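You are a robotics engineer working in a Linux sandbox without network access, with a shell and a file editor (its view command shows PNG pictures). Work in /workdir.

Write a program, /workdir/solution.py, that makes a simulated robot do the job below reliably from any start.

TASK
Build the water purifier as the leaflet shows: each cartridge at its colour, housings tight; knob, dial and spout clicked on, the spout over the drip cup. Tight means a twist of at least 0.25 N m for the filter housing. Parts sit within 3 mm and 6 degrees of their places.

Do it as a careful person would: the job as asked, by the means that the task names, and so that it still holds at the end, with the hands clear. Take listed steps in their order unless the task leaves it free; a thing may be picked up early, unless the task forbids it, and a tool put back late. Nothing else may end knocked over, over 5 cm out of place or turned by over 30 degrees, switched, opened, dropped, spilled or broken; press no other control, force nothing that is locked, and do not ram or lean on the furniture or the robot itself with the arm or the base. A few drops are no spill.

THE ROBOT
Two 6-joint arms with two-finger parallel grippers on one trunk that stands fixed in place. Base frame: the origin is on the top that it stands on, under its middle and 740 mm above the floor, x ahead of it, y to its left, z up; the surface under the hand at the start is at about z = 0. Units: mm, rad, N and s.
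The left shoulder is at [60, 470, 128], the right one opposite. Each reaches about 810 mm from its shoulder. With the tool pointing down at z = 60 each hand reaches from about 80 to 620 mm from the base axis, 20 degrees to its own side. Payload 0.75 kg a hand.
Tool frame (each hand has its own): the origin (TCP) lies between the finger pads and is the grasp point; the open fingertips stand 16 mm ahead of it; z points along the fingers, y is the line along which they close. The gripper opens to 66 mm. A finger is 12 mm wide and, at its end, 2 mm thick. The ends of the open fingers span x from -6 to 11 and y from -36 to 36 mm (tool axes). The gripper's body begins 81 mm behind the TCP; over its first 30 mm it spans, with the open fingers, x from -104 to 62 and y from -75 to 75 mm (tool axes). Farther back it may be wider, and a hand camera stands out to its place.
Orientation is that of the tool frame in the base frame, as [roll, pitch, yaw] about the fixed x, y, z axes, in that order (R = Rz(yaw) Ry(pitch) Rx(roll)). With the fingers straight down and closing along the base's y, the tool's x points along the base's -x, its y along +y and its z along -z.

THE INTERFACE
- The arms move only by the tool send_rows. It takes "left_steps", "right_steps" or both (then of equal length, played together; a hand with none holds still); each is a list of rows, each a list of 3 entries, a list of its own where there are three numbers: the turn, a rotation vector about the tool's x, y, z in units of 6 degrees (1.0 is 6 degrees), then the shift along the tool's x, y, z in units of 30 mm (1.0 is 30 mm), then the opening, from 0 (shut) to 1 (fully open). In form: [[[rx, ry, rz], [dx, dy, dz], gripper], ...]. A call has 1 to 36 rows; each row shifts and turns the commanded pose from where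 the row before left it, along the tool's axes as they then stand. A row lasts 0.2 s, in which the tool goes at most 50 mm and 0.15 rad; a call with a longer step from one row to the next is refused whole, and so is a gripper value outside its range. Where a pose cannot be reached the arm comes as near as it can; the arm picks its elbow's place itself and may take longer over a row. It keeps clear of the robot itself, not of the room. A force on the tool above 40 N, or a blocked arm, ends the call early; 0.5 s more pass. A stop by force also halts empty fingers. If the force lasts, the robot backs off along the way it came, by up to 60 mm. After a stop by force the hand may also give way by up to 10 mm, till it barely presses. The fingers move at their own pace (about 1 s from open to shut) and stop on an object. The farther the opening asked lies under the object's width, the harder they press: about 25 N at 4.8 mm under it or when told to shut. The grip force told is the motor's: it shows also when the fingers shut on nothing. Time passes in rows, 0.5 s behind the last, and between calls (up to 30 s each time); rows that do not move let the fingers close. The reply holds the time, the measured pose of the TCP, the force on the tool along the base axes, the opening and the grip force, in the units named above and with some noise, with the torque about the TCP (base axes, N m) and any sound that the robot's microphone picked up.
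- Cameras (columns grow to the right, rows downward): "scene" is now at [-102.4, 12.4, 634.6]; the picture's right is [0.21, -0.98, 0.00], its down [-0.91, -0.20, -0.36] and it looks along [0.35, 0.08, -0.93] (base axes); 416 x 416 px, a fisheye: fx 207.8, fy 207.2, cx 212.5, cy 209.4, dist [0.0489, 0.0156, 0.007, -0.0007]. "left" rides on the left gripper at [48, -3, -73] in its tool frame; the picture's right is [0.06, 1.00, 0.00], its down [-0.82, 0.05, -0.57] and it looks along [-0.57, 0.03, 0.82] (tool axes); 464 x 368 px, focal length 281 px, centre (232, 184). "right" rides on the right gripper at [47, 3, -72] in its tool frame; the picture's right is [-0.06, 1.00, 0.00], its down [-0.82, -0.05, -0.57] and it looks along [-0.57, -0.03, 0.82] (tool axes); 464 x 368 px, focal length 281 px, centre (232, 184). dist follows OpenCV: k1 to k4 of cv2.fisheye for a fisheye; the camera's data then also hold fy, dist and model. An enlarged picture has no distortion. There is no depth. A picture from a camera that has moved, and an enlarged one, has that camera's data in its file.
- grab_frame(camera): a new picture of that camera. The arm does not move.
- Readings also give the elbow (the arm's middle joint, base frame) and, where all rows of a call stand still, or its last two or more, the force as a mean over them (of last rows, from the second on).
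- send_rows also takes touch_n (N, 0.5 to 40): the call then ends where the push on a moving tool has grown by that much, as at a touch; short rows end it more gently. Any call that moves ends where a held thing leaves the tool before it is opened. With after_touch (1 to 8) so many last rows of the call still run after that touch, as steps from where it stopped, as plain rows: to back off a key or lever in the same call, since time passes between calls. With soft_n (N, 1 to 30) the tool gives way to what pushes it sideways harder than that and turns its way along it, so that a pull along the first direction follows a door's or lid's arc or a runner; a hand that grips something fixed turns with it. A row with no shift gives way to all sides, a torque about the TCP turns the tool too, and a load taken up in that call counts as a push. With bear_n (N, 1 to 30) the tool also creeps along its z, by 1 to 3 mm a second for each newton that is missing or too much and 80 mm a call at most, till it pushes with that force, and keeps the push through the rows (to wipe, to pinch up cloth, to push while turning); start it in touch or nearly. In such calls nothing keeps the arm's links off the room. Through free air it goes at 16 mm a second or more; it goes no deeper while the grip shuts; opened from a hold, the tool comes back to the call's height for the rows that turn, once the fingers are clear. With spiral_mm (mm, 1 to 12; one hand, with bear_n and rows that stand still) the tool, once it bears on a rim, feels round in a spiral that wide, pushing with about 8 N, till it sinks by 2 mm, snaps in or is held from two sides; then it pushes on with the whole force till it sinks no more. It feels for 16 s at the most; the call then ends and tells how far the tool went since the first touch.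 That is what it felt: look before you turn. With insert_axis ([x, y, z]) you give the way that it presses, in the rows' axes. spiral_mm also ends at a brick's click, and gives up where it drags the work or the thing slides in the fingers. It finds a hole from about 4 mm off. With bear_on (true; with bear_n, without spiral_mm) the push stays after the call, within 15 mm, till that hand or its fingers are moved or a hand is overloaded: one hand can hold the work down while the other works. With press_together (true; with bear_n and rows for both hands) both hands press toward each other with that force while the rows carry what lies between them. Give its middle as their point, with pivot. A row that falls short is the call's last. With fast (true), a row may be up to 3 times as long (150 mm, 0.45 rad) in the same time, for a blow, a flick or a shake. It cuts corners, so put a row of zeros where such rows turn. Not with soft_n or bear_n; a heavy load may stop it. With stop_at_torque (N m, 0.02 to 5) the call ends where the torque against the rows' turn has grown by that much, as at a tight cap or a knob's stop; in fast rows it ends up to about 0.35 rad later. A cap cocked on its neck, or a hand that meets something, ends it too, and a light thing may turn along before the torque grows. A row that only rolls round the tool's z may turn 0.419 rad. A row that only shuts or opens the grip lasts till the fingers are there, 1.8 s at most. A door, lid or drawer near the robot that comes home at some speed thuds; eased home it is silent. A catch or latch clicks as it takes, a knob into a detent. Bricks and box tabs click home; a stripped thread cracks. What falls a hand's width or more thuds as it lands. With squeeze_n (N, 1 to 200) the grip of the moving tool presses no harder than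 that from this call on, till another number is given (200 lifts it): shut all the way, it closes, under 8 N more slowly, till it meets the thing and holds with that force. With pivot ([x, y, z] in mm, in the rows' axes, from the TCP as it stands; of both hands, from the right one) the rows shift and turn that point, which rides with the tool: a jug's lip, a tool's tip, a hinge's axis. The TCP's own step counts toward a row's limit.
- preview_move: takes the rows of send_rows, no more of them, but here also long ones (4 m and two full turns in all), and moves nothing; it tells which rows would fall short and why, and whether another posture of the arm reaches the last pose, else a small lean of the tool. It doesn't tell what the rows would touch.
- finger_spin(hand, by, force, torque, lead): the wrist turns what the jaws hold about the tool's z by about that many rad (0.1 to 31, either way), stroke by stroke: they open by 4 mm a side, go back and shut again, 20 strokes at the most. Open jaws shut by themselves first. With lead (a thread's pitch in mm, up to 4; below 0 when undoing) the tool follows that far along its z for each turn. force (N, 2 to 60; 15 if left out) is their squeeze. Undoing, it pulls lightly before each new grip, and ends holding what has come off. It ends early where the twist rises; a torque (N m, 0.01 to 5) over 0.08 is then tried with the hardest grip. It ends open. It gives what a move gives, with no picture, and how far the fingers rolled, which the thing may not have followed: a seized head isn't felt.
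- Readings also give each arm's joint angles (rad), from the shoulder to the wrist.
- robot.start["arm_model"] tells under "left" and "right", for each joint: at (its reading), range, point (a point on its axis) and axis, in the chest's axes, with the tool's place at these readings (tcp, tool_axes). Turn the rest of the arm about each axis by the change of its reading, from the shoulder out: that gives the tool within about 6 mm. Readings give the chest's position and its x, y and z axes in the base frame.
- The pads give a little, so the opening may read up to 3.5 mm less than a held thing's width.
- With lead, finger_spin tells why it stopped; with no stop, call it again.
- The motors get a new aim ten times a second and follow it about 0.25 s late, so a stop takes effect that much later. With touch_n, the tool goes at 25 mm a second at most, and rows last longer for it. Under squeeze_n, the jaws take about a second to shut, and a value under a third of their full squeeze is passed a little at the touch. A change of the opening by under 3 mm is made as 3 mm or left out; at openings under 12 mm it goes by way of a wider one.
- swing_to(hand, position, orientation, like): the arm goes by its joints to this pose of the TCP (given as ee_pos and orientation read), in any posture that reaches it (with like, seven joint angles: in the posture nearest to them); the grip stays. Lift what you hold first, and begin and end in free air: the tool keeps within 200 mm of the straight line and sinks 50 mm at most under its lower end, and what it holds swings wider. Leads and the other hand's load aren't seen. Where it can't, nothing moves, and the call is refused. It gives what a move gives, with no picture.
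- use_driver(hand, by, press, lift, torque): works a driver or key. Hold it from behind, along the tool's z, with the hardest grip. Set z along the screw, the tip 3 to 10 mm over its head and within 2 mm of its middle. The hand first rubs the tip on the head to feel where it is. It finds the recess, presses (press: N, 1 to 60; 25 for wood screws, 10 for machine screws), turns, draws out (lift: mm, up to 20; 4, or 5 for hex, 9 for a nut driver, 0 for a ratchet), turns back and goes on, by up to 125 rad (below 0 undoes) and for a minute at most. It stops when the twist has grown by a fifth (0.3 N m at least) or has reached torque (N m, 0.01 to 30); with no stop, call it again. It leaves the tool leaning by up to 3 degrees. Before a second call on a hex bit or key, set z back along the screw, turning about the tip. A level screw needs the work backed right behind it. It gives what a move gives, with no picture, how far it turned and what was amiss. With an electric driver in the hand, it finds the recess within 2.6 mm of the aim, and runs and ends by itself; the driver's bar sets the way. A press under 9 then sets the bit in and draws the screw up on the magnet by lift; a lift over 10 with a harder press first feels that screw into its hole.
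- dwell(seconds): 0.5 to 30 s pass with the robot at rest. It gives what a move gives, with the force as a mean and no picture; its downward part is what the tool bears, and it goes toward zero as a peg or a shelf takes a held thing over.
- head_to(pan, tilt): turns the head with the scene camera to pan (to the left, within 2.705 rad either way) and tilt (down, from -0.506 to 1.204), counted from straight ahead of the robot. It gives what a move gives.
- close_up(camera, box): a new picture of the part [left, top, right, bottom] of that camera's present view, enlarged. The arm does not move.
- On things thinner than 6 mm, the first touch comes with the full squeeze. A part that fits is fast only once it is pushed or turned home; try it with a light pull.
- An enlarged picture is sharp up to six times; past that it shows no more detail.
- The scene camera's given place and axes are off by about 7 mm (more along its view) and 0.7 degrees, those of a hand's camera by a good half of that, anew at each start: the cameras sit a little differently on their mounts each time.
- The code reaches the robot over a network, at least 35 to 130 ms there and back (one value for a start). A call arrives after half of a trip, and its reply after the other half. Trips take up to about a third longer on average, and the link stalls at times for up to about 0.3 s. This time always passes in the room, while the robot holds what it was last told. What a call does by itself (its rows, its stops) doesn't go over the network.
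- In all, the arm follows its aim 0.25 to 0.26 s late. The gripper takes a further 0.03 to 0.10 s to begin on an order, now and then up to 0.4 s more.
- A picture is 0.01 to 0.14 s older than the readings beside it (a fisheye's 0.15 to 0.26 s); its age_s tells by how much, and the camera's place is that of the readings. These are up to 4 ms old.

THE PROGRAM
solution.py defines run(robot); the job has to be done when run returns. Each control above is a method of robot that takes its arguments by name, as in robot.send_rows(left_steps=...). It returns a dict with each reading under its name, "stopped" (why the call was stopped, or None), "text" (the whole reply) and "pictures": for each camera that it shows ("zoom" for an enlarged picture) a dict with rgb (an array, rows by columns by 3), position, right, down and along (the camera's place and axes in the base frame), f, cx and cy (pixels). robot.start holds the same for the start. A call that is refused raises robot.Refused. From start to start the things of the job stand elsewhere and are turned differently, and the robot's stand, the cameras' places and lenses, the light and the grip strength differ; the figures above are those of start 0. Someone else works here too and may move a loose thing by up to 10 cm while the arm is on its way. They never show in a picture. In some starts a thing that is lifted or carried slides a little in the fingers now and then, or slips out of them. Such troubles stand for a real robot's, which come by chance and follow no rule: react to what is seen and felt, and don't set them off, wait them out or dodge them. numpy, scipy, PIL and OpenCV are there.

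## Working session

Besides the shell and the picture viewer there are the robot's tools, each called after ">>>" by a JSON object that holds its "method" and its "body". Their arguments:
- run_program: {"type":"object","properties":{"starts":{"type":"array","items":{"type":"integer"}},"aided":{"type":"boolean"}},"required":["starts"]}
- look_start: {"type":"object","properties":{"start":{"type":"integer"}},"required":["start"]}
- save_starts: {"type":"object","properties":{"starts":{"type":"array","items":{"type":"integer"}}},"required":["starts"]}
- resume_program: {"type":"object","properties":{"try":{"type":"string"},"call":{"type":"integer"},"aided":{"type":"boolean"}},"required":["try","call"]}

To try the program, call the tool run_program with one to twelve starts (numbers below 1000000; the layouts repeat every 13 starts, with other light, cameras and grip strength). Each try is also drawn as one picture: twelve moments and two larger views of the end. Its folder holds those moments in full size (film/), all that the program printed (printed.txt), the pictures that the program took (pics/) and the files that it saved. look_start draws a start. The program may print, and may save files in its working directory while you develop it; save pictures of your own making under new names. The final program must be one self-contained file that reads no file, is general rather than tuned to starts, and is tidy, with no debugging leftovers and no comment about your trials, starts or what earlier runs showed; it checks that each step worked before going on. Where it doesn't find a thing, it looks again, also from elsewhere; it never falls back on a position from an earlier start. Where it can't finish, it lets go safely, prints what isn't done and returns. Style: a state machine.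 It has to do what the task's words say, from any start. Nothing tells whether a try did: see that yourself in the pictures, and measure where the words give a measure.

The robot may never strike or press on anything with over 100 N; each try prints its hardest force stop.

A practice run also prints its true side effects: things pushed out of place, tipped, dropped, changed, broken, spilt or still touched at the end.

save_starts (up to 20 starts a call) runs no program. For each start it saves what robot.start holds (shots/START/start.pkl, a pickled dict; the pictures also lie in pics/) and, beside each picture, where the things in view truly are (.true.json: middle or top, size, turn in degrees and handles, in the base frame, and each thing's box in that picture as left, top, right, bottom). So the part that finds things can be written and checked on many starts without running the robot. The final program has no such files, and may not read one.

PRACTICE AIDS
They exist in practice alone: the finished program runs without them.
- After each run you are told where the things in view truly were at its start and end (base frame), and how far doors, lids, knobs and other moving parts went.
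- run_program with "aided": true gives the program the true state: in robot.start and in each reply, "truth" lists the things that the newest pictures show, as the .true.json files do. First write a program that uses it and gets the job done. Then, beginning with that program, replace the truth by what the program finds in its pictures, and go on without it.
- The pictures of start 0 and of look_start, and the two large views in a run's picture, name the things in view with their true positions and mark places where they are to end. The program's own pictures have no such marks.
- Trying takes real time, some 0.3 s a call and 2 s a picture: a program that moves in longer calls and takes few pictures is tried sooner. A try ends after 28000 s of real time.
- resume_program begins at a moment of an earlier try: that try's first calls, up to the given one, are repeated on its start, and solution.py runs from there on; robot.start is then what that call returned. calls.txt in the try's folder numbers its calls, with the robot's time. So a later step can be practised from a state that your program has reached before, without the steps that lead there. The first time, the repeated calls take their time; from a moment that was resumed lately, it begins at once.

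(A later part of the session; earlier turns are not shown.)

```bash
cd /workdir/dev; sed -n 420,884p src/80_job.py
```

```text
        if self.bench.base is not calibration.base:
            raise Trouble("the base has been shifted during the calibration")
        return self.choose

    # states: fetching a part

    def choose(self):
        """Goes on to the leaflet's next step."""
        self.part = next((part for part in self.bench.parts if not part.done), None)
        if self.part is None:
            return self.finish
        return self.seize if self.part.home else self.survey

    def survey(self):
        """Looks over the table, where things may have been moved."""
        self.park()
        view = self.head.look()
        scan = Scan(view, self.bench, self.last_survey if self.part.losses and self.part.tries % 5 else None)
        scan.find_base()
        scan.find_loose_things()
        show_bench(scan)  #dev
        if self.part.losses:
            return self.search if self.part.pose is None else self.visit
        self.last_survey = view
        return self.plan if self.bench.supply(self.part) else self.search

    def search(self):
        """Looks for a missing part with the hands' cameras, first where it was lost."""
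        part = self.part
        looks = [(arm, pose[:2, 3], roll, 240) for pose in part.losses[-1:] for arm in self.rig.arms for roll in (1, -1)]
        looks += [(arm, (x, y * arm.sign), 0, 340) for arm in self.rig.arms for x, y in SEARCH_SPOTS]
        for arm, spot, roll, distance in looks:
            self.park(but=arm)
            if self.aim_camera(arm, np.r_[spot, 0], -0.35, roll, distance):
                Scan(arm.look(), self.bench).find_part(part)
                if part.pose is not None:
                    return self.visit
        if not self.bench.supply(part):
            raise Trouble(f"the {part.name} is not to be seen")
        return self.plan

    def visit(self):
        """Brings a hand's camera to a part that has fallen."""
        middle = carry(self.part.pose, self.kind.shape.centre)
        arms = sorted(self.rig.arms, key=lambda arm: np.linalg.norm(arm.shoulder - middle))
        for arm in arms[::-1] if len(self.part.losses) % 4 == 3 else arms:
            self.park(but=arm)
            if self.aim_camera(arm, middle, 0.0, 0.0, 130 + self.kind.shape.size):
                self.move = Move(arm, arm.pose, arm.pose, 0.0)
                return self.review
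        return self.plan

    def review(self):
        """Looks how a part lies after a fall or a failed grasp; on a seat it may be where it belongs."""
        self.find_close_by()
        part = self.part
        for twin in self.bench.twins(part) * (not self.kind.clicks):
            seat = self.bench.base @ twin.seat
            if part.pose[2, 2] > 0.95 and np.linalg.norm((part.pose - seat)[:3, 3] * (1, 1, 0.4)) < 7:
                twin.swap(part)
                self.part, self.bias, twin.losses = twin, np.eye(4), ()
                self.move = Move(self.arm, self.arm.pose, self.arm.pose, 0.0, seat, True)
                return self.inspect
        return self.plan

    def plan(self):
        self.part.tries += 1
        if self.part.tries > MOST_TRIES:
            return self.give_up
        self.move = self.bench.plan(self.part)
        if self.move is None:
            if self.part.pose is not None:  # it may have been mistaken
                self.part.lose(self.part.pose)
            raise Trouble(f"no hand can bring the {self.part.name} to its place")
        if self.last_survey:
            self.last_survey.cover(carry(self.part.pose, surface_points(self.kind.shape)), 4)
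        say('PLAN', self.part.name, self.arm.side, 'merit %.2f' % self.move.merit, 'seat' if self.move.final else (self.move.goal[:2, 3], heading(self.move.goal) / DEG), 'leans %.0f %.0f' % (angle_between(self.move.take[:3, 2], -UP) / DEG, angle_between(self.move.put[:3, 2], -UP) / DEG), 'from', self.part.pose[:3, 3], 'truth', versus(self, self.part.pose))  #dev
        return self.approach

    def approach(self):
        self.park(but=self.arm)
        self.arm.set_jaw(spread_for(self.kind))
        try:
            self.go(self.arm, backed(self.move.take))
        except Trouble:
            self.part.tried += (self.move.take,)
            raise
        return self.locate

    def locate(self):
        """Looks at the part from close by."""
        part, move = self.part, self.move
        grasp = inverse(part.pose) @ move.take
        step = self.find_close_by()
        move.take = part.pose @ grasp
        quality = self.bench.quality(self.arm, part, part.pose, move.take[None])[0]
        if np.linalg.norm(step[3:]) > 14 or np.linalg.norm(step[:3]) > 0.12 or quality < min(move.merit, 0) - 1:
            return self.plan
        return self.grasp

    def grasp(self):
        """Takes the part; a ring that has slipped before is taken deeper."""
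        arm = self.arm
        take = backed(self.move.take, -0.8 * min(len(self.part.tried), 2) * (self.kind is SEAL))
        self.part.tried += (take,)
        arm.glide(backed(take, 38))
        arm.settle(backed(take, 38), 2.5)
        arm.glide(take, 25, touch_n=25)
        error = arm.settle(take, 1.0)
        miss = step_between(np.eye(4), inverse(arm.pose) @ take) * (0, 1, 0, 1, 0, 1)
        self.grip = nudged(np.eye(4), miss) @ inverse(take) @ self.part.pose
        arm.set_jaw(0)
        say('grasp err %.1f' % error, 'opening', arm.opening, 'force', arm.reads('finger_force'), 'shift', step_between(self.part.pose, arm.pose @ self.grip)[3:])  #dev
        self.check_hold()
        return self.retreat if self.holds_by_edges() else self.lift

    def lift(self):
        entry, held = self.bench.entry(self.part, self.part.pose), self.arm.pose @ self.grip
        if entry and self.kind is SWAN_NECK:
            held = straightened(held)
            self.arm.glide(held @ inverse(self.grip), 15)
            if self.is_on_stub(held) and self.is_on_stub(self.move.goal) and self.swivel_path() is not None:
                return self.swivel
        self.arm.glide(shifted(held @ inverse(self.grip), UP * max(entry + HOVER, LIFT)), 40)
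        self.check_hold()
        if not self.kind.long:
            self.measure_grip()
        return self.bring

    # states: putting it on

    def bring(self):
        """Carries the part over its goal, or over a free spot if the grip will not do for the goal."""
        self.part.losses = self.part.leads = self.part.tried = ()
        self.rig.sounds = []
        self.bias = np.eye(4)
        if not (self.bench.adapt(self.move, self.part, self.grip) and self.goal_in_reach()):
            self.move = self.bench.plan_rest(self.part, self.arm, self.grip)
        spare = min(self.kind.shape.height / 4, 25)  # a tall part may hang lower than it did
        overs = np.array([self.over_goal(max(self.entry + HOVER, LIFT) + spare * share) for share in (1, 0.5, 0)])
        self.go(self.arm, overs[np.argmax(np.r_[self.arm.solve(overs[:2])[1] > 0, True])])
        return self.align

    def align(self):
        self.check_hold()
        if self.entry:
            self.measure_goal()
        if self.measure_grip():
            raise Trouble(f"the {self.part.name} has slid in the fingers")
        if not self.entry:
            return self.set_down
        return {SEAL: self.hook_ring, SWAN_NECK: self.line_up}.get(self.kind, self.insert)

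    def line_up(self):
        """Holds the spout just over its stub, and corrects for what the free hand sees there."""
        for _ in range(3):
            self.centre(self.entry + 8)
            if self.measure_socket() < 3:
                break
        self.park(but=self.arm)
        return self.insert

    def swivel(self):
        """Turns the spout on its stub; before it is clicked on, looks how it is held and corrects for that."""
        for look in (True, False):
            path = self.swivel_path()
            stopped = "out of reach" if path is None else self.arm.follow(path, free=False)
            if stopped:
                raise Trouble(f"the {self.part.name} does not swivel: {stopped}")
            self.check_hold()
            if self.holds_by_edges() or not self.move.final:
                return self.release
            if look:
                self.bias = pose_of(place=(self.arm.pose @ self.grip - self.move.goal)[:3, 3] * (1, 1, 0))
                self.measure_grip()
        return self.click

    def set_down(self):
        self.arm.glide(self.over_goal(8), 40, touch_n=25)
        self.descend(-1.5)
        return self.release

    def hook_ring(self):
        """Dips the ring's free side over the head, draws it against the head and lowers the held side."""
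        arm, tool = self.arm, self.tool_for(self.goal)
        side = unit((carry(tool, PINCH) - self.goal[:3, 3]) * (1, 1, 0))

        def at(height, beyond, tilt=HOOK_TILTS[0]):
            return shifted(tool @ self.grip @ hooked(inverse(self.grip), tilt), UP * height - side * beyond)

        arm.glide(at(28, 4), 30)
        arm.settle(at(28, 4), 1.0, self.grip[:3, 3], upright=0.4)
        dip = arm.solve(at(19, 4))[0]
        corners = [arm.joints, dip, dip, arm.pushing(at(19, 0), 2 * side),
                   arm.pushing(at(SEAL.drop, 0, HOOK_TILTS[1]), 2 * side - 1.5 * UP)]
        arm.follow(np.concatenate([np.linspace(a, b, 6)[1:] for a, b in zip(corners, corners[1:])]), free=False)
        overshoot = self.held_miss() @ side
        say('hook', overshoot, self.held_miss(), arm.reads('contact_force'), 'side', side)  #dev
        arm.ease()
        self.check_hold()
        if overshoot > 4:
            raise Trouble(f"the {self.part.name} has not caught on its head")
        return self.release

    def insert(self):
        """Lowers the part onto its place, and feels for the way where it stands on something."""
        kind = self.kind
        pressed = kind is SWAN_NECK and self.move.final
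        lowest = 4 if pressed else 1.5 if kind.clicks else kind.drop - 1.5
        entered = max(self.entry - 7, lowest)
        self.centre(self.entry + 4)
        if kind is DRIP_GRILLE:  # the fingertips meet the cup's rim about where the grille would
            self.descend(lowest)
            return self.release
        self.feel_down(entered, 4.5 if kind is BOWL else 1.5)
        if entered > lowest + 30:
            self.centre(lowest + 9)
        if kind is BOWL or kind.clicks:
            if entered > lowest and self.descend(lowest) > 10:
                raise Trouble(f"the {self.part.name} jams on its way down")
        elif entered > lowest:
            self.feel_down(lowest, 1.5)
        return self.click if pressed else self.release

    def click(self):
        """Pushes the spout home. If the fingers slide instead, it is left on its stub for a new grip."""
        self.push_to_click()
        if not self.clicked():
            self.measure_grip()
            if np.linalg.norm(self.held_miss() * (1, 1, 0.5)) > 6:
                raise Trouble(f"the {self.part.name} has not clicked on")
        return self.release

    def release(self):
        self.arm.set_jaw(spread_for(self.kind, letting_go=True))
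        self.part.pose, self.grip = self.arm.pose @ self.grip, None
        self.back_away()
        return self.inspect

    def inspect(self):
        """Looks whether the part has stayed where it was put. A housing is proved by screwing it on."""
        part, final = self.part, self.move.final
        if not (final and self.kind is BOWL):
            if self.kind is SWAN_NECK and not self.entry:
                fit = self.sight(self.goal, 9, [0], 0.012, expected=True)
            elif self.kind is SWAN_NECK and self.clicked():  # from above, which shows whether it is over the cup
                self.aim_camera(self.arm, carry(self.goal, SPOUT.centre), 0.0, 0.0, 240)
                fit = self.sight(self.goal, 3, [0], 0.006, expected=True)
            elif self.kind is SWAN_NECK:
                fit = self.sight(shifted(self.goal, 3 * UP * final) @ SPOUT_LOOSE, 3, [0], 0.006, expected=True)
            else:
                heights = np.arange(-4, min(self.entry, 16) + 5, 2)
                fit = self.sight(self.goal, 6, heights, 0.11 if self.kind in (SEAL, DRIP_GRILLE) else 0.02, expected=True)
            part.pose, miss = fit.pose, step_between(self.goal, fit.pose)
            if fit.outline < 0.4 and not (self.kind.clicks and self.clicked()):
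                part.lose(self.goal)
                raise Trouble(f"the {part.name} has not stayed where it was put")
            if not final:
                return self.survey
            if self.kind.clicks:
                amiss = not self.clicked() or self.kind is SWAN_NECK and fit.outline > 0.6 and abs(miss[2]) > 8 * DEG
            else:
                amiss = np.linalg.norm(miss[3:]) > 4 or np.linalg.norm(miss[:2]) > 5 * DEG
            wedged = self.kind.straddle and np.linalg.norm(miss[3:5]) < 4 and fit.pose[2, 2] > (0.95 if self.kind is SEAL else 0.88)
            if amiss and wedged and self.move.tamps < 3:
                return self.tamp
            if amiss:
                raise Trouble(f"the {part.name} does not sit right")
        part.pose = shifted(self.bench.base @ part.seat, UP * BOWL.drop * (self.kind is BOWL))
        part.home, part.done, part.turned = True, self.kind is not BOWL, 0.0
        return self.choose

    def tamp(self):
        """Pushes a part home with both fingertips: a dial till it clicks, a ring or a grille that is cocked."""
        arm, part, kind = self.arm, self.part, self.kind
        bearings, leans = grid(np.arange(0, 360, 10) * DEG, span(48, 8) * DEG).T
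        axes, corners = tool_axes(bearings, leans), PINCH + 5.2 * np.sign(leans)[:, None] * X_AXIS
        top = np.r_[carry(part.pose, kind.shape.centre)[:2], self.goal[2, 3] + kind.shape.height + 1]
        tools = pose_of(axes, top - (axes @ corners[..., None])[..., 0])
        quality = stance_quality(arm, tools, 28, kind.straddle, self.bench.solids(part))
        quality -= np.abs(leans) + Rotation.from_matrix(axes @ arm.pose[:3, :3].T).magnitude()
        quality += np.abs(axes[:, :2, 1] @ part.pose[:2, 2]) * (25 if kind is DRIP_GRILLE else 5)
        self.move.tamps += 1
        if quality.max() == -np.inf:
            raise Trouble(f"the {part.name} does not sit right")
        down = tools[quality.argmax()]
        arm.set_jaw(kind.straddle)
        self.go(arm, shifted(down, 28 * UP))
        arm.settle(shifted(down, 20 * UP), 0.8, upright=0.3)
        arm.follow(arm.line(down, 20), free=False, touch_n=20)
        say('tamp', arm.pose[:3, 3] - down[:3, 3], arm.opening)  #dev
        if kind.clicks:
            self.push_to_click()
        elif kind is SEAL:
            arm.press([-4 * UP, -7 * UP, -7 * UP])
        else:  # the high side is pressed down, and drawn off the cup's rim
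            ways = turn(2, np.array([0, 0, 50, -50, 0]) * DEG) @ unit(part.pose[:3, 2] * (1, 1, 0))
            arm.press([-3 * UP] + [2.5 * way + 3.5 * (way @ arm.outward) * arm.outward - 4 * UP for way in ways])
        arm.glide(shifted(down, 14 * UP), 40)
        arm.glide(backed(down), 60)
        return self.inspect

    # states: screwing a housing tight

    def seize(self):
        """Brings a hand round the top of a housing that stands on its thread."""
        arm, stroke = self.bench.plan_stroke(self.part)
        say('stroke', arm.side, len(stroke.tools), stroke.tools[0, :3, 3], angle_between(stroke.tools[0, :3, 2], -UP) / DEG, 'door', stroke.door, angle_between(stroke.outside[:3, 2], -UP) / DEG, arm.solve(stroke.outside)[1])  #dev
        self.park(but=arm)
        arm.set_jaw(FULL_OPENING)
        self.go(arm, stroke.outside)
        self.move, self.stroke = Move(arm, stroke.outside, stroke.outside, 0.0), stroke
        inside = arm.forward(self.along_stroke([stroke.door], self.part.turned)[0])
        arm.settle(stroke.outside, 2, upright=0.5, tries=5)
        arm.glide(inside, 25, touch_n=20)
        if arm.pose[2, 3] - inside[2, 3] > 9:
            raise Trouble(f"the fingers have not got round the {self.part.name}")
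        arm.settle(inside, 1.5, tries=4)
        self.swing(stroke.door, 0)
        return self.screw

    def swing(self, start, end):
        """Takes the open fingers round the housing, from one angle of the stroke to another."""
        if abs(end - start) > 0.05:
            angles = np.linspace(start, end, int(abs(end - start) / SPIN_STEP) + 2)
            self.arm.follow(self.along_stroke(angles, self.part.turned))

    def back_out(self):
        """Takes the open hand off the housing."""
        stroke, angles = self.stroke, np.arange(len(self.stroke.tools)) * SPIN_STEP
        gaps = np.abs(self.along_stroke(angles, self.part.turned) - self.arm.joints).max(1)
        self.swing(angles[gaps.argmin()], stroke.door)
        self.stroke = None
        self.arm.glide(stroke.outside, 60)

    def screw(self):
        """One stroke of the wrist; slowly where the end of the thread is near."""
        arm, part = self.arm, self.part
        arm.set_jaw(0)
        if arm.opening < FILTER.width + 5:
            part.lose(part.pose)
        self.check_hold()
        sweep, pace = (len(self.stroke.tools) - 1) * SPIN_STEP, 0.03
        if part.turned < THREAD - 1.9:
            sweep, pace = min(sweep, THREAD - 1.5 - part.turned), 0.14
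        angles = np.linspace(0, sweep, int(sweep / pace) + 2)[1:]
        before = arm.pose
        stopped = arm.follow(self.along_stroke(angles, part.turned + angles), free=False, stop_at_torque=0.15)
        tight = stopped and self.twist()
        swept = (np.arctan2(*before[1::-1, 1]) - np.arctan2(*arm.pose[1::-1, 1]) + 0.3) % (2 * np.pi) - 0.3
        part.turned += swept
        say('screw', stopped, 'turned %.2f' % part.turned, arm.reads('moment'), arm.opening)  #dev
        arm.set_jaw(FULL_OPENING if tight else LOOSE)
        if stopped:
            arm.rest()
        if tight:
            return self.leave_housing
        if part.turned > 2 * THREAD:
            part.home = False
            raise Trouble(f"the {part.name} does not take the thread")
        self.swing(swept, 0)
        return self.screw

    def twist(self):
        """Turns on in small steps. Returns whether the housing holds against the twist."""
        for step in range(8):
            about = -UP @ self.arm.pose[:3, :3] * 0.02 / (6 * DEG)
            self.arm.send([[about.tolist(), [0, 0, 0], 0.0]] + [[[0, 0, 0], [0, 0, 0], 0.0]] * 3)
            twist = self.arm.reads("moment")[2]
            say('twist', self.arm.reads('moment'), self.arm.joints[5])  #dev
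            if twist > TWIST or step > 1 and twist < 0.3:
                break
        return twist > TWIST

    def leave_housing(self):
        part = self.part
        if part.turned < THREAD - 1.2:
            raise Trouble(f"the {part.name} binds before the end of its thread")
        part.pose, part.done = self.bench.base @ part.seat, True
        self.back_out()
        return self.choose

    # states: when something has gone wrong

    def recover(self, trouble):
        """The state to go on with after a trouble."""
        print(f"setback: {trouble}")
        if self.part is None:
            self.false_starts += 1
            return self.orient if self.false_starts < MOST_STARTS else self.give_up
        self.part.tries += 1
        if self.part.tries > MOST_TRIES:
            return self.give_up
        return self.withdraw if self.grip is not None and self.holds() else self.retreat

    def rise_clear(self):
        """Lifts the held part off whatever it is on."""
        self.arm.rest()
        entry = self.bench.entry(self.part, self.arm.pose @ self.grip)
        if entry:
            self.arm.glide(shifted(self.arm.pose, UP * (entry + HOVER)), 30)

    def withdraw(self):
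        """Lifts the part off and tries again, now and then with a new grip. If it does not come off, it is let go."""
        with suppress(Trouble):
            self.rise_clear()
        if self.bench.entry(self.part, self.arm.pose @ self.grip) > min(self.kind.entry / 2, 7):
            return self.retreat
        self.check_hold()
        self.measure_grip()
        if self.part.tries % 3 == 0 and self.kind is not SWAN_NECK:
            self.move = self.bench.plan_rest(self.part, self.arm, self.grip)
        return self.bring

    def retreat(self):
        """Opens the empty hand and takes it back."""
        missed = self.grip is not None and bool(self.part.tried)
        if self.grip is not None and not missed:
            self.part.lose(self.arm.pose @ self.grip)
        self.grip = None
        if self.move is None:
            return self.choose
        arm = self.arm
        arm.set_jaw(max(arm.opening, FULL_OPENING if self.stroke else spread_for(self.kind, letting_go=True)))
        arm.rest()
        with suppress(Trouble):
            if self.stroke:
                self.back_out()
            elif arm.pose[2, 3] < 180:
                self.back_away()
        if missed:
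            return self.review
        self.move = self.stroke = None
        return self.choose

    def give_up(self):
        """Sets down what is held and takes the hands away."""
        try:
            if self.grip is not None and self.holds():
                self.rise_clear()
                self.move = self.bench.plan_rest(self.part, self.arm, self.grip)
                self.go(self.arm, self.over_goal(max(self.entry + HOVER, LIFT)))
                self.set_down()
        except (Trouble, self.rig.robot.Refused) as trouble:
            print(f"setback: {trouble}")
        with suppress(Trouble, self.rig.robot.Refused):
            self.retreat()
        return self.finish

    def finish(self):
        """Takes the hands clear and tells what is left."""
        with suppress(Trouble, self.rig.robot.Refused):
            self.park()
        left = [part.name for part in (self.bench.parts if self.bench else leaflet_steps()) if not part.done]
        print("not done: " + ", ".join(left) if left else "the purifier is built")


def run(robot):
    job = Job(robot)
    state = job.orient
    while state:
        try:
            state = state()
        except (Trouble, robot.Refused) as trouble:
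            state = job.recover(trouble)
```

```bash
cd /workdir/dev; cat src/55_bench.py
```

```text
# ------------------------------------------------------------------- bench

SPIN_STEP = 7.5 * DEG  # between the tool's poses along a screwing stroke
PITCH = 4.0
LOOSE = 62.0  # the opening at which the fingers go back round a housing
DETOUR = 0.4  # the merit that a stop on the way costs


def alike(shape, pose):
    """The poses that look the same and do as well as this one."""
    if shape in (RING, CARTRIDGE):
        return [pose, pose @ flipped(shape)][:1 if pose[2, 2] > 0.9 else 2]
    return [pose]


def turned(poses, step):
    """The poses turned round the origin in steps of so many degrees."""
    return (pose_of(turn(2, np.arange(0, 360, step) * DEG))[:, None] @ poses).reshape(-1, 4, 4)


def lying(shape):
    """The ways in which a shape lies on its side on a level top, with its middle over the origin."""
    if shape is SPOUT:
        axes, height = np.array([swing(unit(np.array([-0.05, side, -0.065])), UP) for side in (-1, 1)]), 8.5
    else:
        axes, height = turn(1, np.pi / 2)[None], shape.radius - 0.5
    return pose_of(axes, UP * height - axes @ shape.centre)


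def straightened(pose):
    """The pose of a spout that has been set upright on its peg; leaning as it rests, it would wedge."""
    return pose_of(swing(pose[:3, 2], UP) @ pose[:3, :3], pose[:3, 3] + UP)


@dataclass
class Move:
    """One carrying of a part: the hand, the tool's poses at both ends, and where the part goes."""
    arm: Arm
    take: np.ndarray
    put: np.ndarray
    merit: float
    goal: np.ndarray = None
    final: bool = False
    tamps: int = 0


@dataclass
class Stroke:
    """The tool's poses round a housing, the angle along them at which the hand comes and goes, and from where."""
    tools: np.ndarray
    door: float
    outside: np.ndarray


class Bench:
    """What is known of the table and of the things on it."""

    def __init__(self, arms, base):
        self.arms, self.base = arms, base
        self.parts = leaflet_steps()
        self.stands = {}  # the poses of the rings' board and of the spout's block
        self.fixtures = [box((-150, -50, 0), (25, 50, 700)), cylinder(62, 0, 20)]
        self.fixtures += [cylinder(118, 0, 20, arm.told_shoulder[:2]) for arm in arms]
        self.fixtures += [cylinder(70, 0, 160, arm.told_shoulder[:2]) for arm in arms]

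    def solids(self, *without):
        solids = [solid.placed(pose) for shape, pose in [(BASE, self.base), *self.stands.items()]
                  for solid in shape.solids]
        return solids + self.fixtures + [solid for part in self.parts
                                         if part.pose is not None and part not in without for solid in part.solids]

    def built(self):
        """The solids of the parts that are on their seats."""
        return [solid for part in self.parts if part.home for solid in part.solids]

    def floor(self, spots, margin=0.0):
        """The height of the top on which a thing would lie at each of the spots."""
        heights = np.zeros(len(spots))
        for shape, pose, height in ((RING_BOARD, self.stands.get(RING_BOARD), RIBS), (BASE, self.base, DECK)):
            if pose is not None:
                heights[(np.abs((spots - pose[:2, 3]) @ pose[:2, :2]) - margin < shape.half).all(1)] = height
        return heights

    def move_base(self, base):
        for part in self.parts:
            if part.home:
                part.pose = base @ inverse(self.base) @ part.pose
        self.base = base

    def entry(self, part, pose):
        """How far a part at this pose has to rise to come off what it sits on."""
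        foot = pose[:3, 3] + UP * min(pose[2, 2], 0) * part.kind.shape.height
        seats = [(self.base @ other.seat)[:3, 3] - foot for other in self.parts if other.kind is part.kind]
        heights = [seat[2] + part.kind.entry for seat in seats if np.linalg.norm(seat[:2]) < 12]
        if part.kind is SWAN_NECK and pose[2, 2] > 0.9:
            heights.append(PEG_TOP - pose[2, 3])
        return max(heights + [0.0])

    def supply(self, part):
        """The loose parts whose places are known and that would do for this one; those on the base go first."""
        loose = [other for other in self.twins(part) if other.pose is not None]
        return [other for other in loose if self.floor(other.pose[None, :2, 3], 25) == DECK] or loose

    def twins(self, part):
        """The parts like this one that are not on their seats."""
        return [other for other in self.parts if other.is_like(part) and not other.home]

    def quality(self, arm, part, pose, tools, letting_go=False):
        """How well a hand at each of the tool poses can take a part from a pose, or leave it there."""
        kind, entry = part.kind, self.entry(part, pose)
        rise = max(entry + HOVER, LIFT)
        quality = stance_quality(arm, tools, rise, spread_for(kind, letting_go), self.solids(part),
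                                 None if letting_go else kind.width)
        if kind is SWAN_NECK and entry and not letting_go:  # if it turns in the fingers, the arm needs reach to spare
            tools = straightened(pose) @ inverse(pose) @ tools
            quality[arm.solve(np.array([tools, shifted(tools, rise * UP)]))[1].min(0) < 0] = -np.inf
            quality -= 1.2 * arm.stretch(shifted(tools, rise * UP)) ** 2
        return quality

    def stances(self, arm, part, pose, grasps, letting_go):
        """For each grasp of a part at a pose: the best tool pose and its quality."""
        entry, spins = self.entry(part, pose), np.eye(4)[None]
        if part.kind.shape.round:
            spins = pose_of(turn(2, np.arctan2(pose[2, 1], pose[2, 0]) + np.arange(0, 360, 6) * DEG))
        ways = [grasps]
        if part.kind.wall and entry and letting_go:
            ways += [hooked(grasps, HOOK_TILTS[1]), shifted(hooked(grasps, HOOK_TILTS[0]), 14 * UP)]
        tools = pose @ spins @ np.array(ways)[:, :, None]
        quality = self.quality(arm, part, pose, tools.reshape(-1, 4, 4), letting_go).reshape(tools.shape[:3]).min(0)
        for tried in () if letting_go else part.tried:
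            quality -= 0.6 * (np.linalg.norm((tools[0] - tried)[..., :3, :] * (30, 30, 30, 1), axis=(-2, -1)) < 20)
        return tools[0, np.arange(len(grasps)), quality.argmax(1)], quality.max(1)

    def options(self, part, pose, grasps, letting_go=False):
        return [self.stances(arm, part, pose, grasps, letting_go) for arm in self.arms]

    def best_move(self, takes, puts, costs):
        moves = []
        for arm, (take, a), (put, b) in zip(self.arms, takes, puts):
            merit = np.minimum(a, b) + 0.2 * np.maximum(a, b) - costs
            i = merit.argmax()
            moves.append(Move(arm, take[i], put[i], merit[i]))
        return max(moves, key=lambda move: move.merit)

    def free_spots(self, part, radius, count):
        """Places on the table with room for so wide a thing."""
        spots = grid(np.arange(190, 520, 20.0), np.arange(-460, 461, 20.0), [0])
        room = clearance(spots[:, None] + np.outer((5, 60), UP), self.solids(part), 110) - radius
        chosen = []
        for i in np.argsort(np.abs(spots[:, 1]) / 8 - room):
            if room[i] > 22 and all(np.linalg.norm(spots[i] - other) > 75 for other in chosen):
                chosen.append(spots[i])
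        return chosen[:count]

    def stops(self, part, awkward):
        """Where a part can wait for a change of hand or of grasp; on its side, too, if things are awkward.
        The spout cannot stand, but it can swivel loosely on its stub."""
        shape = part.kind.shape
        if shape is SPOUT:
            stops = [self.base @ part.seat @ pose_of(turn(2, angle * DEG), 3 * UP) for angle in range(-45, 226, 15)]
        else:
            stops = [pose_of(place=spot) for spot in self.free_spots(part, shape.radius, 14)]
        if awkward and shape is not RING:
            stops += [shifted(way, spot) for spot in self.free_spots(part, shape.size / 2, 8 if shape.round else 5)
                      for way in turned(lying(shape), 45 if shape.round else 60)]
        return stops

    def best_way(self, part, awkward):
        """The first move of the best way to a part's seat: the way's merit, the move, and which twin it takes
        from what pose. A part goes straight there if a hand can do that well."""
        kind, seat = part.kind, self.base @ part.seat
        grasps, costs, push_costs = grasps_of(kind, awkward)
        sources = [(other, pose, self.options(other, pose, grasps))
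                   for other in self.supply(part) for pose in alike(kind.shape, other.pose)]
        puts = [[(tools, quality - push_costs)
                 for tools, quality in self.options(part, shifted(seat, UP * kind.drop), grasps, True)]]
        goals, onward = [seat], np.array([np.inf])
        if max(self.best_move(takes, puts[0], costs).merit for _, _, takes in sources) < 0.8:
            goals += self.stops(part, awkward)
            puts += [self.options(part, stop, grasps) for stop in goals[1:]]
            merits = np.array([[self.best_move(a, b, costs).merit for b in puts] for a in puts[1:]])
            onward = np.r_[np.inf, np.full(len(merits), -np.inf)]
            for _ in range(3 * bool(len(merits))):
                onward[1:] = (np.minimum(merits, onward) - DETOUR * (np.arange(len(goals)) > 0)).max(1)
        ways = []
        for (other, pose, takes), (i, there) in product(sources, enumerate(puts)):
            move = self.best_move(takes, there, costs)
            move.goal, move.final = goals[i], i == 0
            merit = min(move.merit, onward[i]) - DETOUR * (i > 0)
            ways.append((merit + 0.01 * move.merit + 0.01 * min(onward[i], 3), move, other, pose))
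        return max(ways, key=lambda way: way[0])

    def plan(self, part):
        """The next carrying of a part, or None if there is no way."""
        way = self.best_way(part, False)
        upright = way[3][2, 2] > 0.9  # then it is better cramped than laid on its side, where it may roll away
        if way[0] == -np.inf or way[0] < -1 and not upright:
            way = max(way, self.best_way(part, True), key=lambda way: way[0])
        merit, move, other, pose = way
        if merit == -np.inf:
            return None
        part.swap(other)
        part.pose = pose
        return move

    def adapt(self, move, part, grip):
        """Fits the end of a move to how the part sits in the fingers. Returns whether that can be done."""
        pose = shifted(move.goal, UP * part.kind.drop * move.final)
        (put,), (move.merit,) = self.stances(move.arm, part, pose, inverse(grip)[None], letting_go=True)
        if move.merit > -np.inf:
            move.put = put
        return move.merit > -CRAMPED / 2 or angle_between(move.put[:3, :3] @ grip[:3, 2], pose[:3, 2]) < 5 * DEG

    def plan_rest(self, part, arm, grip):
        """A way to set down a part that a hand holds, upright if it can."""
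        moves = [Move(arm, arm.pose, arm.pose, 0.0, stop) for stop in self.stops(part, True)]
        moves = [move for move in moves if self.adapt(move, part, grip) and move.merit > -np.inf]
        if not moves:
            raise Trouble(f"there is no place to set the {part.name} down")
        return max(moves, key=lambda move: move.merit + 2.5 * move.goal[2, 2] - arm.stretch(move.put)
                   - np.linalg.norm(move.put[:3, 3] - arm.pose[:3, 3]) / 500)

    def plan_stroke(self, part):
        """The hand and the stroke that turn a housing farthest, as upright as they can."""
        seat = self.base @ part.seat
        solids = self.solids(part)
        top = seat[:3, 3] + UP * (BOWL.drop + HOUSING.height)
        bearings = -np.arange(0, 4 * np.pi, SPIN_STEP)
        points = hand_points(LOOSE)
        ways = []
        for lean, depth in grid(np.array([0, 4, -4, 8, -8, 13, -13, 20, -20]) * DEG, (14, 26, 38, 50, 60)):
            tools = pose_of(tool_axes(bearings, lean), top - depth * UP)
            for arm in self.arms:
                q, room = arm.solve(tools)
                able = (room > 0) & (np.abs(q[:, 5] - arm.offsets[5]) < 2.9)
                if not able.any():
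                    continue
                able &= arm_clearance(arm, arm.solve(shifted(tools, -BOWL.drop * UP))[0], points, solids) > 5
                able &= clearance(spread_over(tools, points[FINGER_POINTS:]),
                                  [cylinder(27, 0, top[2], top[:2])]) > 7
                joined = able[:-1] & able[1:] & (np.abs(np.diff(q, axis=0)).max(1) < 0.4)
                for first in np.flatnonzero(able[:len(tools) // 2]):
                    count = np.argmin(np.r_[joined[first:first + 36], False])
                    merit = np.log(count + 0.01) - 5 * abs(lean) - depth / 80 + min(room[first], 0.2)
                    ways.append((merit, arm, tools[first:first + count + 1]))
        for _, arm, tools in sorted(ways, key=lambda way: -way[0]):
            stroke = len(tools) >= 5 and plan_door(arm, tools, top, solids)
            if stroke:
                return arm, stroke
        raise Trouble(f"no hand can turn the {part.name}")


def plan_door(arm, tools, top, solids):
    """A stroke with the best straight way between one of its poses and the air over the housing, or None."""
    sideways = np.cross(unit((top - arm.shoulder) * (1, 1, 0)), UP)
    leans, index = grid(np.arange(0, 33, 8) * DEG, np.arange(len(tools))).T
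    inside = tools[index.astype(int)]
    axes = rotation(leans[:, None] * sideways) @ inside[:, :3, :3]
    outside = pose_of(axes, top + 14 * UP - axes @ PINCH)
    ways = np.array([nudged(a, np.linspace(0, 1, 7)[:, None] * step_between(a, b)) for a, b in zip(inside, outside)])
    q, room = arm.solve(ways)
    points = hand_points(FULL_OPENING)
    gap = np.minimum(clearance(spread_over(ways, points), [cylinder(26, 0, top[2] - 1, top[:2])]),
                     arm_clearance(arm, q, points, solids)).min(1)
    able = (room.min(1) > 0) & (gap > 4.5) & (np.ptp(q, axis=1).max(1) < 1.0)
    best = np.argmax(np.where(able, np.minimum(room[:, -1], 0.25) * 8 + gap / 2 - leans - index / 100, -np.inf))
    return Stroke(tools, index[best] * SPIN_STEP, outside[best]) if able[best] else None
```

```bash
cd /workdir/dev; cat src/40_arm.py
```

```text
# -------------------------------------------------------------------- arms

UPPER_ARM, ELBOW_BEND = np.hypot(300, 59.55), np.arctan2(59.55, 300)
FOREARM, HAND = 300.0, 199.7
FULL_OPENING = 66.0
WAIST_LIMIT = 1.37  # about here the shoulder meets the trunk
TOOL_IN_LINK = np.array([[0.0, 0, 1], [0, 1, 0], [-1, 0, 0]])
POINTING_DOWN = np.diag([-1.0, 1, -1])
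PINCH = np.array([3.0, 0.0, 16.0])  # the middle between the fingertips, in the tool's frame
TIP_POINTS, FINGER_POINTS = 24, 84  # so many of the hand's points lie on the fingertips and on the fingers
# By how much (rad) each joint stays behind its aim.
SAG, SAG_PER_MM = np.array([0, 4, -10, 0, 0, 0]) / 1000, np.array([0, -5e-5, 0, 0, 0, 0])
FRICTION = np.array([4.6, 10, 7, 3, 3, 4]) / 1000
STIFFNESS = np.array([43, 265, 227, 78, 37, 10.4]) * 1000  # of the joints, in N mm / rad


class Trouble(Exception):
    """A step did not work; the state machine decides what to try next."""


def tool_axes(bearing, lean):
    """Fingers level with each other, pointing down and leaning toward the bearing."""
    return turn(2, bearing) @ turn(1, -np.asarray(lean, float)) @ POINTING_DOWN


def hand_points(opening):
    """Points on the hand's surface in the tool's frame; the fingers come first."""
    fingers = []
    for z, back, front, inner, outer in ((16, -2, 8.5, 0, 2), (6, -6, 11, 0.5, 6.5), (-6, -10, 14, 1, 11),
                                         (-20, -15, 18, 2, 16), (-34, -21, 22, 3, 21), (-48, -26, 27, 3, 24),
                                         (-64, -22, 22, 3, 24)):
        fingers += [(x, side * (opening / 2 + y), z) for side in (-1, 1) for x in (back, (back + front) / 2, front)
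                    for y in (inner, outer)]
    bar = grid((-21, 1, 23), np.linspace(-75, 75, 9), (-72, -102))
    camera = grid((26, 42, 62), (-9, 9), (-71, -92))
    block = [(x, y, z) for x, z in ((-36, -80), (-62, -103), (-78, -96), (-95, -89), (-113, -118), (-72, -137))
             for y in (-22, 0, 22)]
    wrist = [(33 * np.cos(a), 33 * np.sin(a), z) for z in (-125, -160, -195, -225) for a in np.arange(6) * 60 * DEG]
    return np.concatenate([fingers, bar, camera, block, wrist])


class Arm:
    """One arm with its camera. Joints and poses are the true ones unless named as read or aimed."""

    def __init__(self, rig, side):
        self.rig, self.side = rig, side
        start = rig.reading
        model = start["arm_model"][side]
        self.sign = np.sign(model["axis"][0][2])
        self.shoulder = self.told_shoulder = np.add(model["point"][1], start["chest position"])
        self.limits = np.delete(model["range"], 2, 0)
        self.limits[0] = np.clip(self.limits[0], -2.0, WAIST_LIMIT)
        self.offsets = np.zeros(6)
        picture = start["pictures"][side]
        self.told_mount = inverse(self.read_pose) @ camera_pose(picture)
        self.mount = self.told_mount
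        self.focal = picture["f"]
        self.size = np.array(picture["rgb"].shape[1::-1])
        self.jaw = 1.0
        self.aim = self.read_joints
        self.aim_known = False
        self.drift, self.friction = np.zeros(6), FRICTION

    # kinematics

    def links(self, q):
        """The elbow, the wrist and the tool's pose."""
        q = np.moveaxis(np.asarray(q, float), -1, 0)
        waist = turn(2, self.sign * q[0])
        elbow = self.shoulder + (waist @ turn(1, q[1] + ELBOW_BEND))[..., 2] * UPPER_ARM
        forearm = waist @ turn(1, q[1] + q[2] - np.pi / 2)
        wrist = elbow + forearm[..., 0] * FOREARM
        hand = forearm @ turn(0, self.sign * q[3]) @ turn(1, q[4]) @ turn(0, self.sign * q[5])
        return elbow, wrist, pose_of(hand @ TOOL_IN_LINK, wrist + hand[..., 0] * HAND)

    def forward(self, q):
        return self.links(q)[2]

    def told(self, q):
        """The tool's pose as the robot reckons it from read joints."""
        return shifted(self.forward(q), self.told_shoulder - self.shoulder)

    def solve(self, pose):
        """Joints for tool poses, and how much room (rad) they leave to every limit; below 0: out of reach."""
        d = pose[..., :3, 3] - pose[..., :3, 2] * HAND - self.shoulder
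        reach = np.linalg.norm(d, axis=-1)
        waist = np.arctan2(d[..., 1], d[..., 0])
        raised = np.arccos(np.clip((UPPER_ARM ** 2 + reach ** 2 - FOREARM ** 2) / (2 * UPPER_ARM * reach), -1, 1))
        bent = np.arccos(np.clip((reach ** 2 - UPPER_ARM ** 2 - FOREARM ** 2) / (2 * UPPER_ARM * FOREARM), -1, 1))
        shoulder = np.arctan2(np.hypot(d[..., 0], d[..., 1]), d[..., 2]) - raised - ELBOW_BEND
        elbow = bent + ELBOW_BEND
        forearm = turn(2, waist) @ turn(1, shoulder + elbow - np.pi / 2)
        m = np.swapaxes(forearm, -1, -2) @ pose[..., :3, :3] @ TOOL_IN_LINK.T
        q = np.stack([self.sign * waist, shoulder, elbow, self.sign * np.arctan2(m[..., 1, 0], -m[..., 2, 0]),
                      np.arccos(np.clip(m[..., 0, 0], -1, 1)), self.sign * np.arctan2(m[..., 0, 1], m[..., 0, 2])], -1)
        read = q - self.offsets
        room = np.minimum(read - self.limits[:, 0], self.limits[:, 1] - read).min(-1) - 0.04
        return q, np.min([room, bent - 0.2, np.minimum(q, read)[..., 4] - 0.2, 2.4 - np.abs(q[..., 3])], 0)

    def stretch(self, pose):
        """How nearly the arm is at full stretch for tool poses: 0 with a hand's width to spare, 1 with none."""
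        reach = np.linalg.norm(pose[..., :3, 3] - pose[..., :3, 2] * HAND - self.shoulder, axis=-1)
        return np.clip(1 - (UPPER_ARM + FOREARM - reach) / 60, 0, 1)

    def joint_step(self, q, pose, target):
        """The small change of joints that moves the tool from the pose to the target."""
        scale = np.array([150, 150, 150, 1, 1, 1])
        here = self.forward(q)
        slopes = np.stack([step_between(here, t) for t in self.forward(q + 1e-5 * np.eye(6))], 1) * 1e5
        slopes *= scale[:, None]
        return np.linalg.solve(slopes.T @ slopes + 100 * np.eye(6), slopes.T @ (step_between(pose, target) * scale))

    def levers(self, q, point):
        """How far a point of the tool moves with each joint (3 x 6, mm / rad)."""
        return ((self.forward(q + 1e-5 * np.eye(6)) - self.forward(q))[:, :3] @ np.r_[point, 1]).T * 1e5

    def pushing(self, pose, force):
        """The joints to aim at for the fingertips to push with a force, if something holds them at the pose."""
        q = self.solve(pose)[0]
        return q + force @ self.levers(q, PINCH) / STIFFNESS

    def outline(self):
        """Sets of points whose hulls hold the arm."""
        elbow, wrist, tool = self.links(self.joints)
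        cube = grid(*[(-42, 42)] * 3)
        hand = Fingers(self.opening).hulls() + [hand_points(self.opening)[FINGER_POINTS:]]
        return [np.vstack([self.shoulder + cube, elbow + cube]), np.vstack([elbow + cube, wrist + cube])] + [
            carry(tool, points) for points in hand]

    def solids(self):
        elbow, wrist, tool = self.links(self.joints)
        side = self.opening / 2
        hand = [box((-113, -75, -137), (62, 75, -70)), box((-27, -side - 50, -70), (27, side + 50, -25)),
                box((-15, -side - 16, -25), (18, side + 16, 16)), cylinder(42, -HAND - 40, -100)]
        return [rod(self.shoulder, elbow, 48), rod(elbow, wrist, 42)] + [solid.placed(tool) for solid in hand]

    # readings

    def reads(self, name):
        return self.rig.reading[f"{self.side}_{name}"]

    @property
    def read_pose(self):
        return pose_of(Rotation.from_euler("xyz", self.reads("orientation")).as_matrix(), self.reads("ee_pos"))

    @property
    def read_joints(self):
        q = np.delete(self.reads("joint angles"), 2)
        return q + self.joint_step(q, self.told(q), self.read_pose)

    @property
    def joints(self):
        return self.read_joints + self.offsets

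    @property
    def pose(self):
        return self.forward(self.joints)

    @property
    def opening(self):
        return self.reads("grip_width")

    # motion

    def lag(self, q, way):
        """How far the aim must lead joints that move in the given ways, against weight and friction."""
        lever = np.linalg.norm(self.links(q)[1][:2] - self.shoulder[:2])
        return SAG + lever * SAG_PER_MM + self.friction * way + self.drift

    def send(self, rows, **options):
        """Plays rows. Returns why they were stopped, or None."""
        self.rig.take(self.rig.robot.send_rows(**{f"{self.side}_steps": rows}, **options))
        reply = self.rig.reading
        return reply["stopped"] or ("out of reach" if "out of reach" in reply["text"] else None)

    def rest(self):
        """Aims the joints afresh at where they stand, after a call that left the aim unknown."""
        self.aim = self.read_joints
        aim = self.aim + self.lag(self.aim, 0)
        pose = self.told(aim)
        try:
            self.rig.take(self.rig.robot.swing_to(
                hand=self.side, position=pose[:3, 3].tolist(), like=np.insert(aim, 2, 0).tolist(),
                orientation=Rotation.from_matrix(pose[:3, :3]).as_euler("xyz").tolist()))
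            self.aim, self.aim_known = aim, True
        except self.rig.robot.Refused:
            self.aim_known = False

    def press(self, pushes, done=lambda: False):
        """Pushes on what holds the hand up with one force after another, till it is done, and eases off again.
        Where the force is well over the joints' friction, the readings keep it straight."""
        trim = np.zeros(3)
        for push in pushes:
            stopped = self.follow([self.pushing(self.pose, push + trim)] * 4, free=False, relax=False)
            say('   bearing', push, self.reads('contact_force'), self.pose[:3, 3], self.rig.sounds)  #dev
            if stopped or done():
                break
            trim = np.clip(trim + 0.6 * (push + self.reads("contact_force")) * (push[2] < -12), -12, 12)
        self.ease()

    @property
    def outward(self):
        return unit((self.pose[:3, 3] - self.shoulder) * (1, 1, 0))

    def ease(self):
        self.follow([self.joints] * 2, free=False)

    def follow(self, path, free=True, relax=True, **options):
        """Plays a path of joints, one row each, and takes the aim's lead back at its end if it is to relax.
        A move through free air also tells how the aim has drifted. Returns why it was stopped, or None."""
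        start = last = self.read_joints
        way, aims = np.zeros(6), [self.aim]
        for i, q in enumerate(np.asarray(path) - self.offsets):
            moves = np.abs(q - last) > 7e-4
            way, last = np.where(moves, np.sign(q - last), way), np.where(moves, q, last)
            self.drift = self.drift * (0.87 if i else 1)
            aims.append(last + self.lag(last, way))
        if relax:
            aims += [aims[-1]] * 2 + [last + self.lag(last, 0)]
        rows = []
        poses = self.forward(aims)
        for before, after in zip(poses, poses[1:]):
            step = step_between(np.eye(4), inverse(before) @ after)
            parts = int(max(np.linalg.norm(step[:3]) / 0.145, np.linalg.norm(step[3:]) / 48)) + 1
            for i in range(parts):
                shift = rotation(-step[:3] * i / parts) @ step[3:] / parts
                rows.append([(step[:3] / parts / (6 * DEG)).tolist(), (shift / 30).tolist(), self.jaw])
        for some in np.array_split(np.arange(len(rows)), -(-len(rows) // 36)):
            stopped = self.send([rows[i] for i in some], **options)
            if stopped:
                self.rest()
                return stopped
        self.aim = aims[-1]
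        note(self, last, way)  #dev
        if free:
            now = self.read_joints
            went = np.where(way != 0, way, np.sign(now - start) * (np.abs(now - start) > 0.0015))
            miss = np.clip(last - now + self.friction * (way - went) / 2, -0.012, 0.012)
            self.drift = self.drift + 0.7 * miss * np.abs(went)
            self.friction = np.clip(self.friction + 0.04 * miss * way, 0.6 * FRICTION, 1.4 * FRICTION)
        return None

    def line(self, target, speed):
        """Joints along the straight way to a tool pose, a row's travel apart."""
        start = self.pose
        step = step_between(start, target)
        count = int(max(np.linalg.norm(step[3:]) / (speed * 0.2), np.linalg.norm(step[:3]) / 0.08)) + 1
        path, room = self.solve(nudged(start, np.arange(1, count + 1)[:, None] / count * step))
        if room.min() < -0.17 or np.abs(np.diff([self.joints, *path], axis=0)).max() > 0.8:
            raise Trouble("a straight move leaves the arm's reach")
        return path

    def glide(self, target, speed=80, **options):
        """Moves straight. The joints' friction can pass for a touch, so only a second touch counts."""
        for _ in range(1 + ("touch_n" in options)):
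            stopped = self.follow(self.line(target, speed), **options)
            if not stopped:
                return
        raise Trouble(f"the {self.side} arm was stopped: {stopped}")

    def settle(self, target, within, point=PINCH, upright=1.0, tries=8):
        """Works against the joints' friction till a point of the tool is where the target has it.
        upright tells how much a miss in height counts."""
        for attempt in range(tries + 1):
            q = self.joints
            miss = carry(target, point) - carry(self.pose, point)
            blocked = np.abs(self.drift).max() > 0.024
            askew = np.linalg.norm(step_between(self.pose, target)[:3]) > 0.015
            if np.linalg.norm(miss * (1, 1, upright)) < within and not askew or attempt == tries or blocked:
                return np.linalg.norm(miss)
            step = self.joint_step(q, self.pose, target)
            if not askew:
                slopes = self.levers(q, point).T[:3]
                step = np.r_[np.linalg.solve(slopes @ slopes.T + 400 * np.eye(3), slopes @ miss), 0, 0, 0]
                step[np.abs(step) < 8e-4] = 0
            stopped = self.follow([q + step], relax=False)
            if stopped:
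                raise Trouble(f"the {self.side} arm was stopped: {stopped}")

    def travel(self, corners):
        """Runs through a list of joints, easing in and out."""
        corners = np.array(corners)
        dense = np.concatenate([np.linspace(a, b, 25, endpoint=False) for a, b in zip(corners, corners[1:])]
                               + [corners[-1:]])
        poses = self.forward(dense)
        shift = np.linalg.norm(np.diff(poses[:, :3, 3], axis=0), axis=1) / 42
        spin = Rotation.from_matrix(np.swapaxes(poses[:-1, :3, :3], 1, 2) @ poses[1:, :3, :3]).magnitude() / 0.13
        clock = np.r_[0, np.cumsum(np.max([shift, spin, np.abs(np.diff(dense, axis=0)).max(1) / 0.17], 0))]
        pace = np.ones(int(clock[-1]) + 3)
        pace[[0, -1]], pace[[1, -2]] = 0.3, np.minimum(pace[[1, -2]], 0.7)
        ticks = np.cumsum(pace) / pace.sum() * clock[-1]
        stopped = self.follow(np.stack([np.interp(ticks, clock, joint) for joint in dense.T], 1))
        if stopped:
            raise Trouble(f"the {self.side} arm was stopped: {stopped}")

    def set_jaw(self, opening, squeeze=200):
        self.jaw = float(np.clip(opening / FULL_OPENING, 0, 1))
        self.send([[[0, 0, 0], [0, 0, 0], self.jaw]], squeeze_n=squeeze)

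    # pictures

    def look(self, around=None, zoom=1.0):
        """A picture of the hand camera with the fingers masked; enlarged around a point if asked."""
        if around is None or zoom <= 1:
            picture = self.rig.robot.grab_frame(camera=self.side)["pictures"][self.side]
        else:
            c = carry(inverse(self.pose @ self.mount), around)
            half = self.size / 2 / zoom
            middle = np.clip(self.size / 2 + self.focal * c[:2] / max(c[2], 1), half, self.size - half)
            window = np.round(np.r_[middle - half, middle + half]).astype(int).tolist()
            picture = self.rig.robot.close_up(camera=self.side, box=window)["pictures"]["zoom"]
        read = camera_pose(picture) @ inverse(self.told_mount)
        self.rig.take({f"{self.side}_ee_pos": read[:3, 3],
                       f"{self.side}_orientation": Rotation.from_matrix(read[:3, :3]).as_euler("xyz")})
        pose = self.pose
        view = View(picture["rgb"], picture["f"], (picture["cx"], picture["cy"]), pose @ self.mount)
        for hull in Fingers(self.opening).hulls():
            view.cover(carry(pose, hull), 3 + view.f / 140)
        return view

    def close_look(self, middle, size):
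        """A wide picture, and an enlarged one of a thing unless it fills the wide one."""
        zoom = min(0.95 * np.linalg.norm(middle - carry(self.pose, self.mount[:3, 3])) / size, 4)
        return [self.look()] + ([self.look(middle, zoom)] if zoom > 1.3 else [])


def camera_pose(picture):
    axes = np.stack([picture["right"], picture["down"], picture["along"]], 1)
    return pose_of(Rotation.from_matrix(axes).as_matrix(), picture["position"])


class Rig:
    """The robot and its newest readings."""

    def __init__(self, robot):
        self.robot = robot
        self.reading = dict(robot.start)
        self.sounds = []
        self.arms = [Arm(self, side) for side in ("left", "right")]

    def take(self, reply):
        self.reading.update(reply)
        for line in reply.get("text", "").splitlines():
            if line.startswith("heard:"):
                self.sounds += line[6:].replace(",", " ").split()
```

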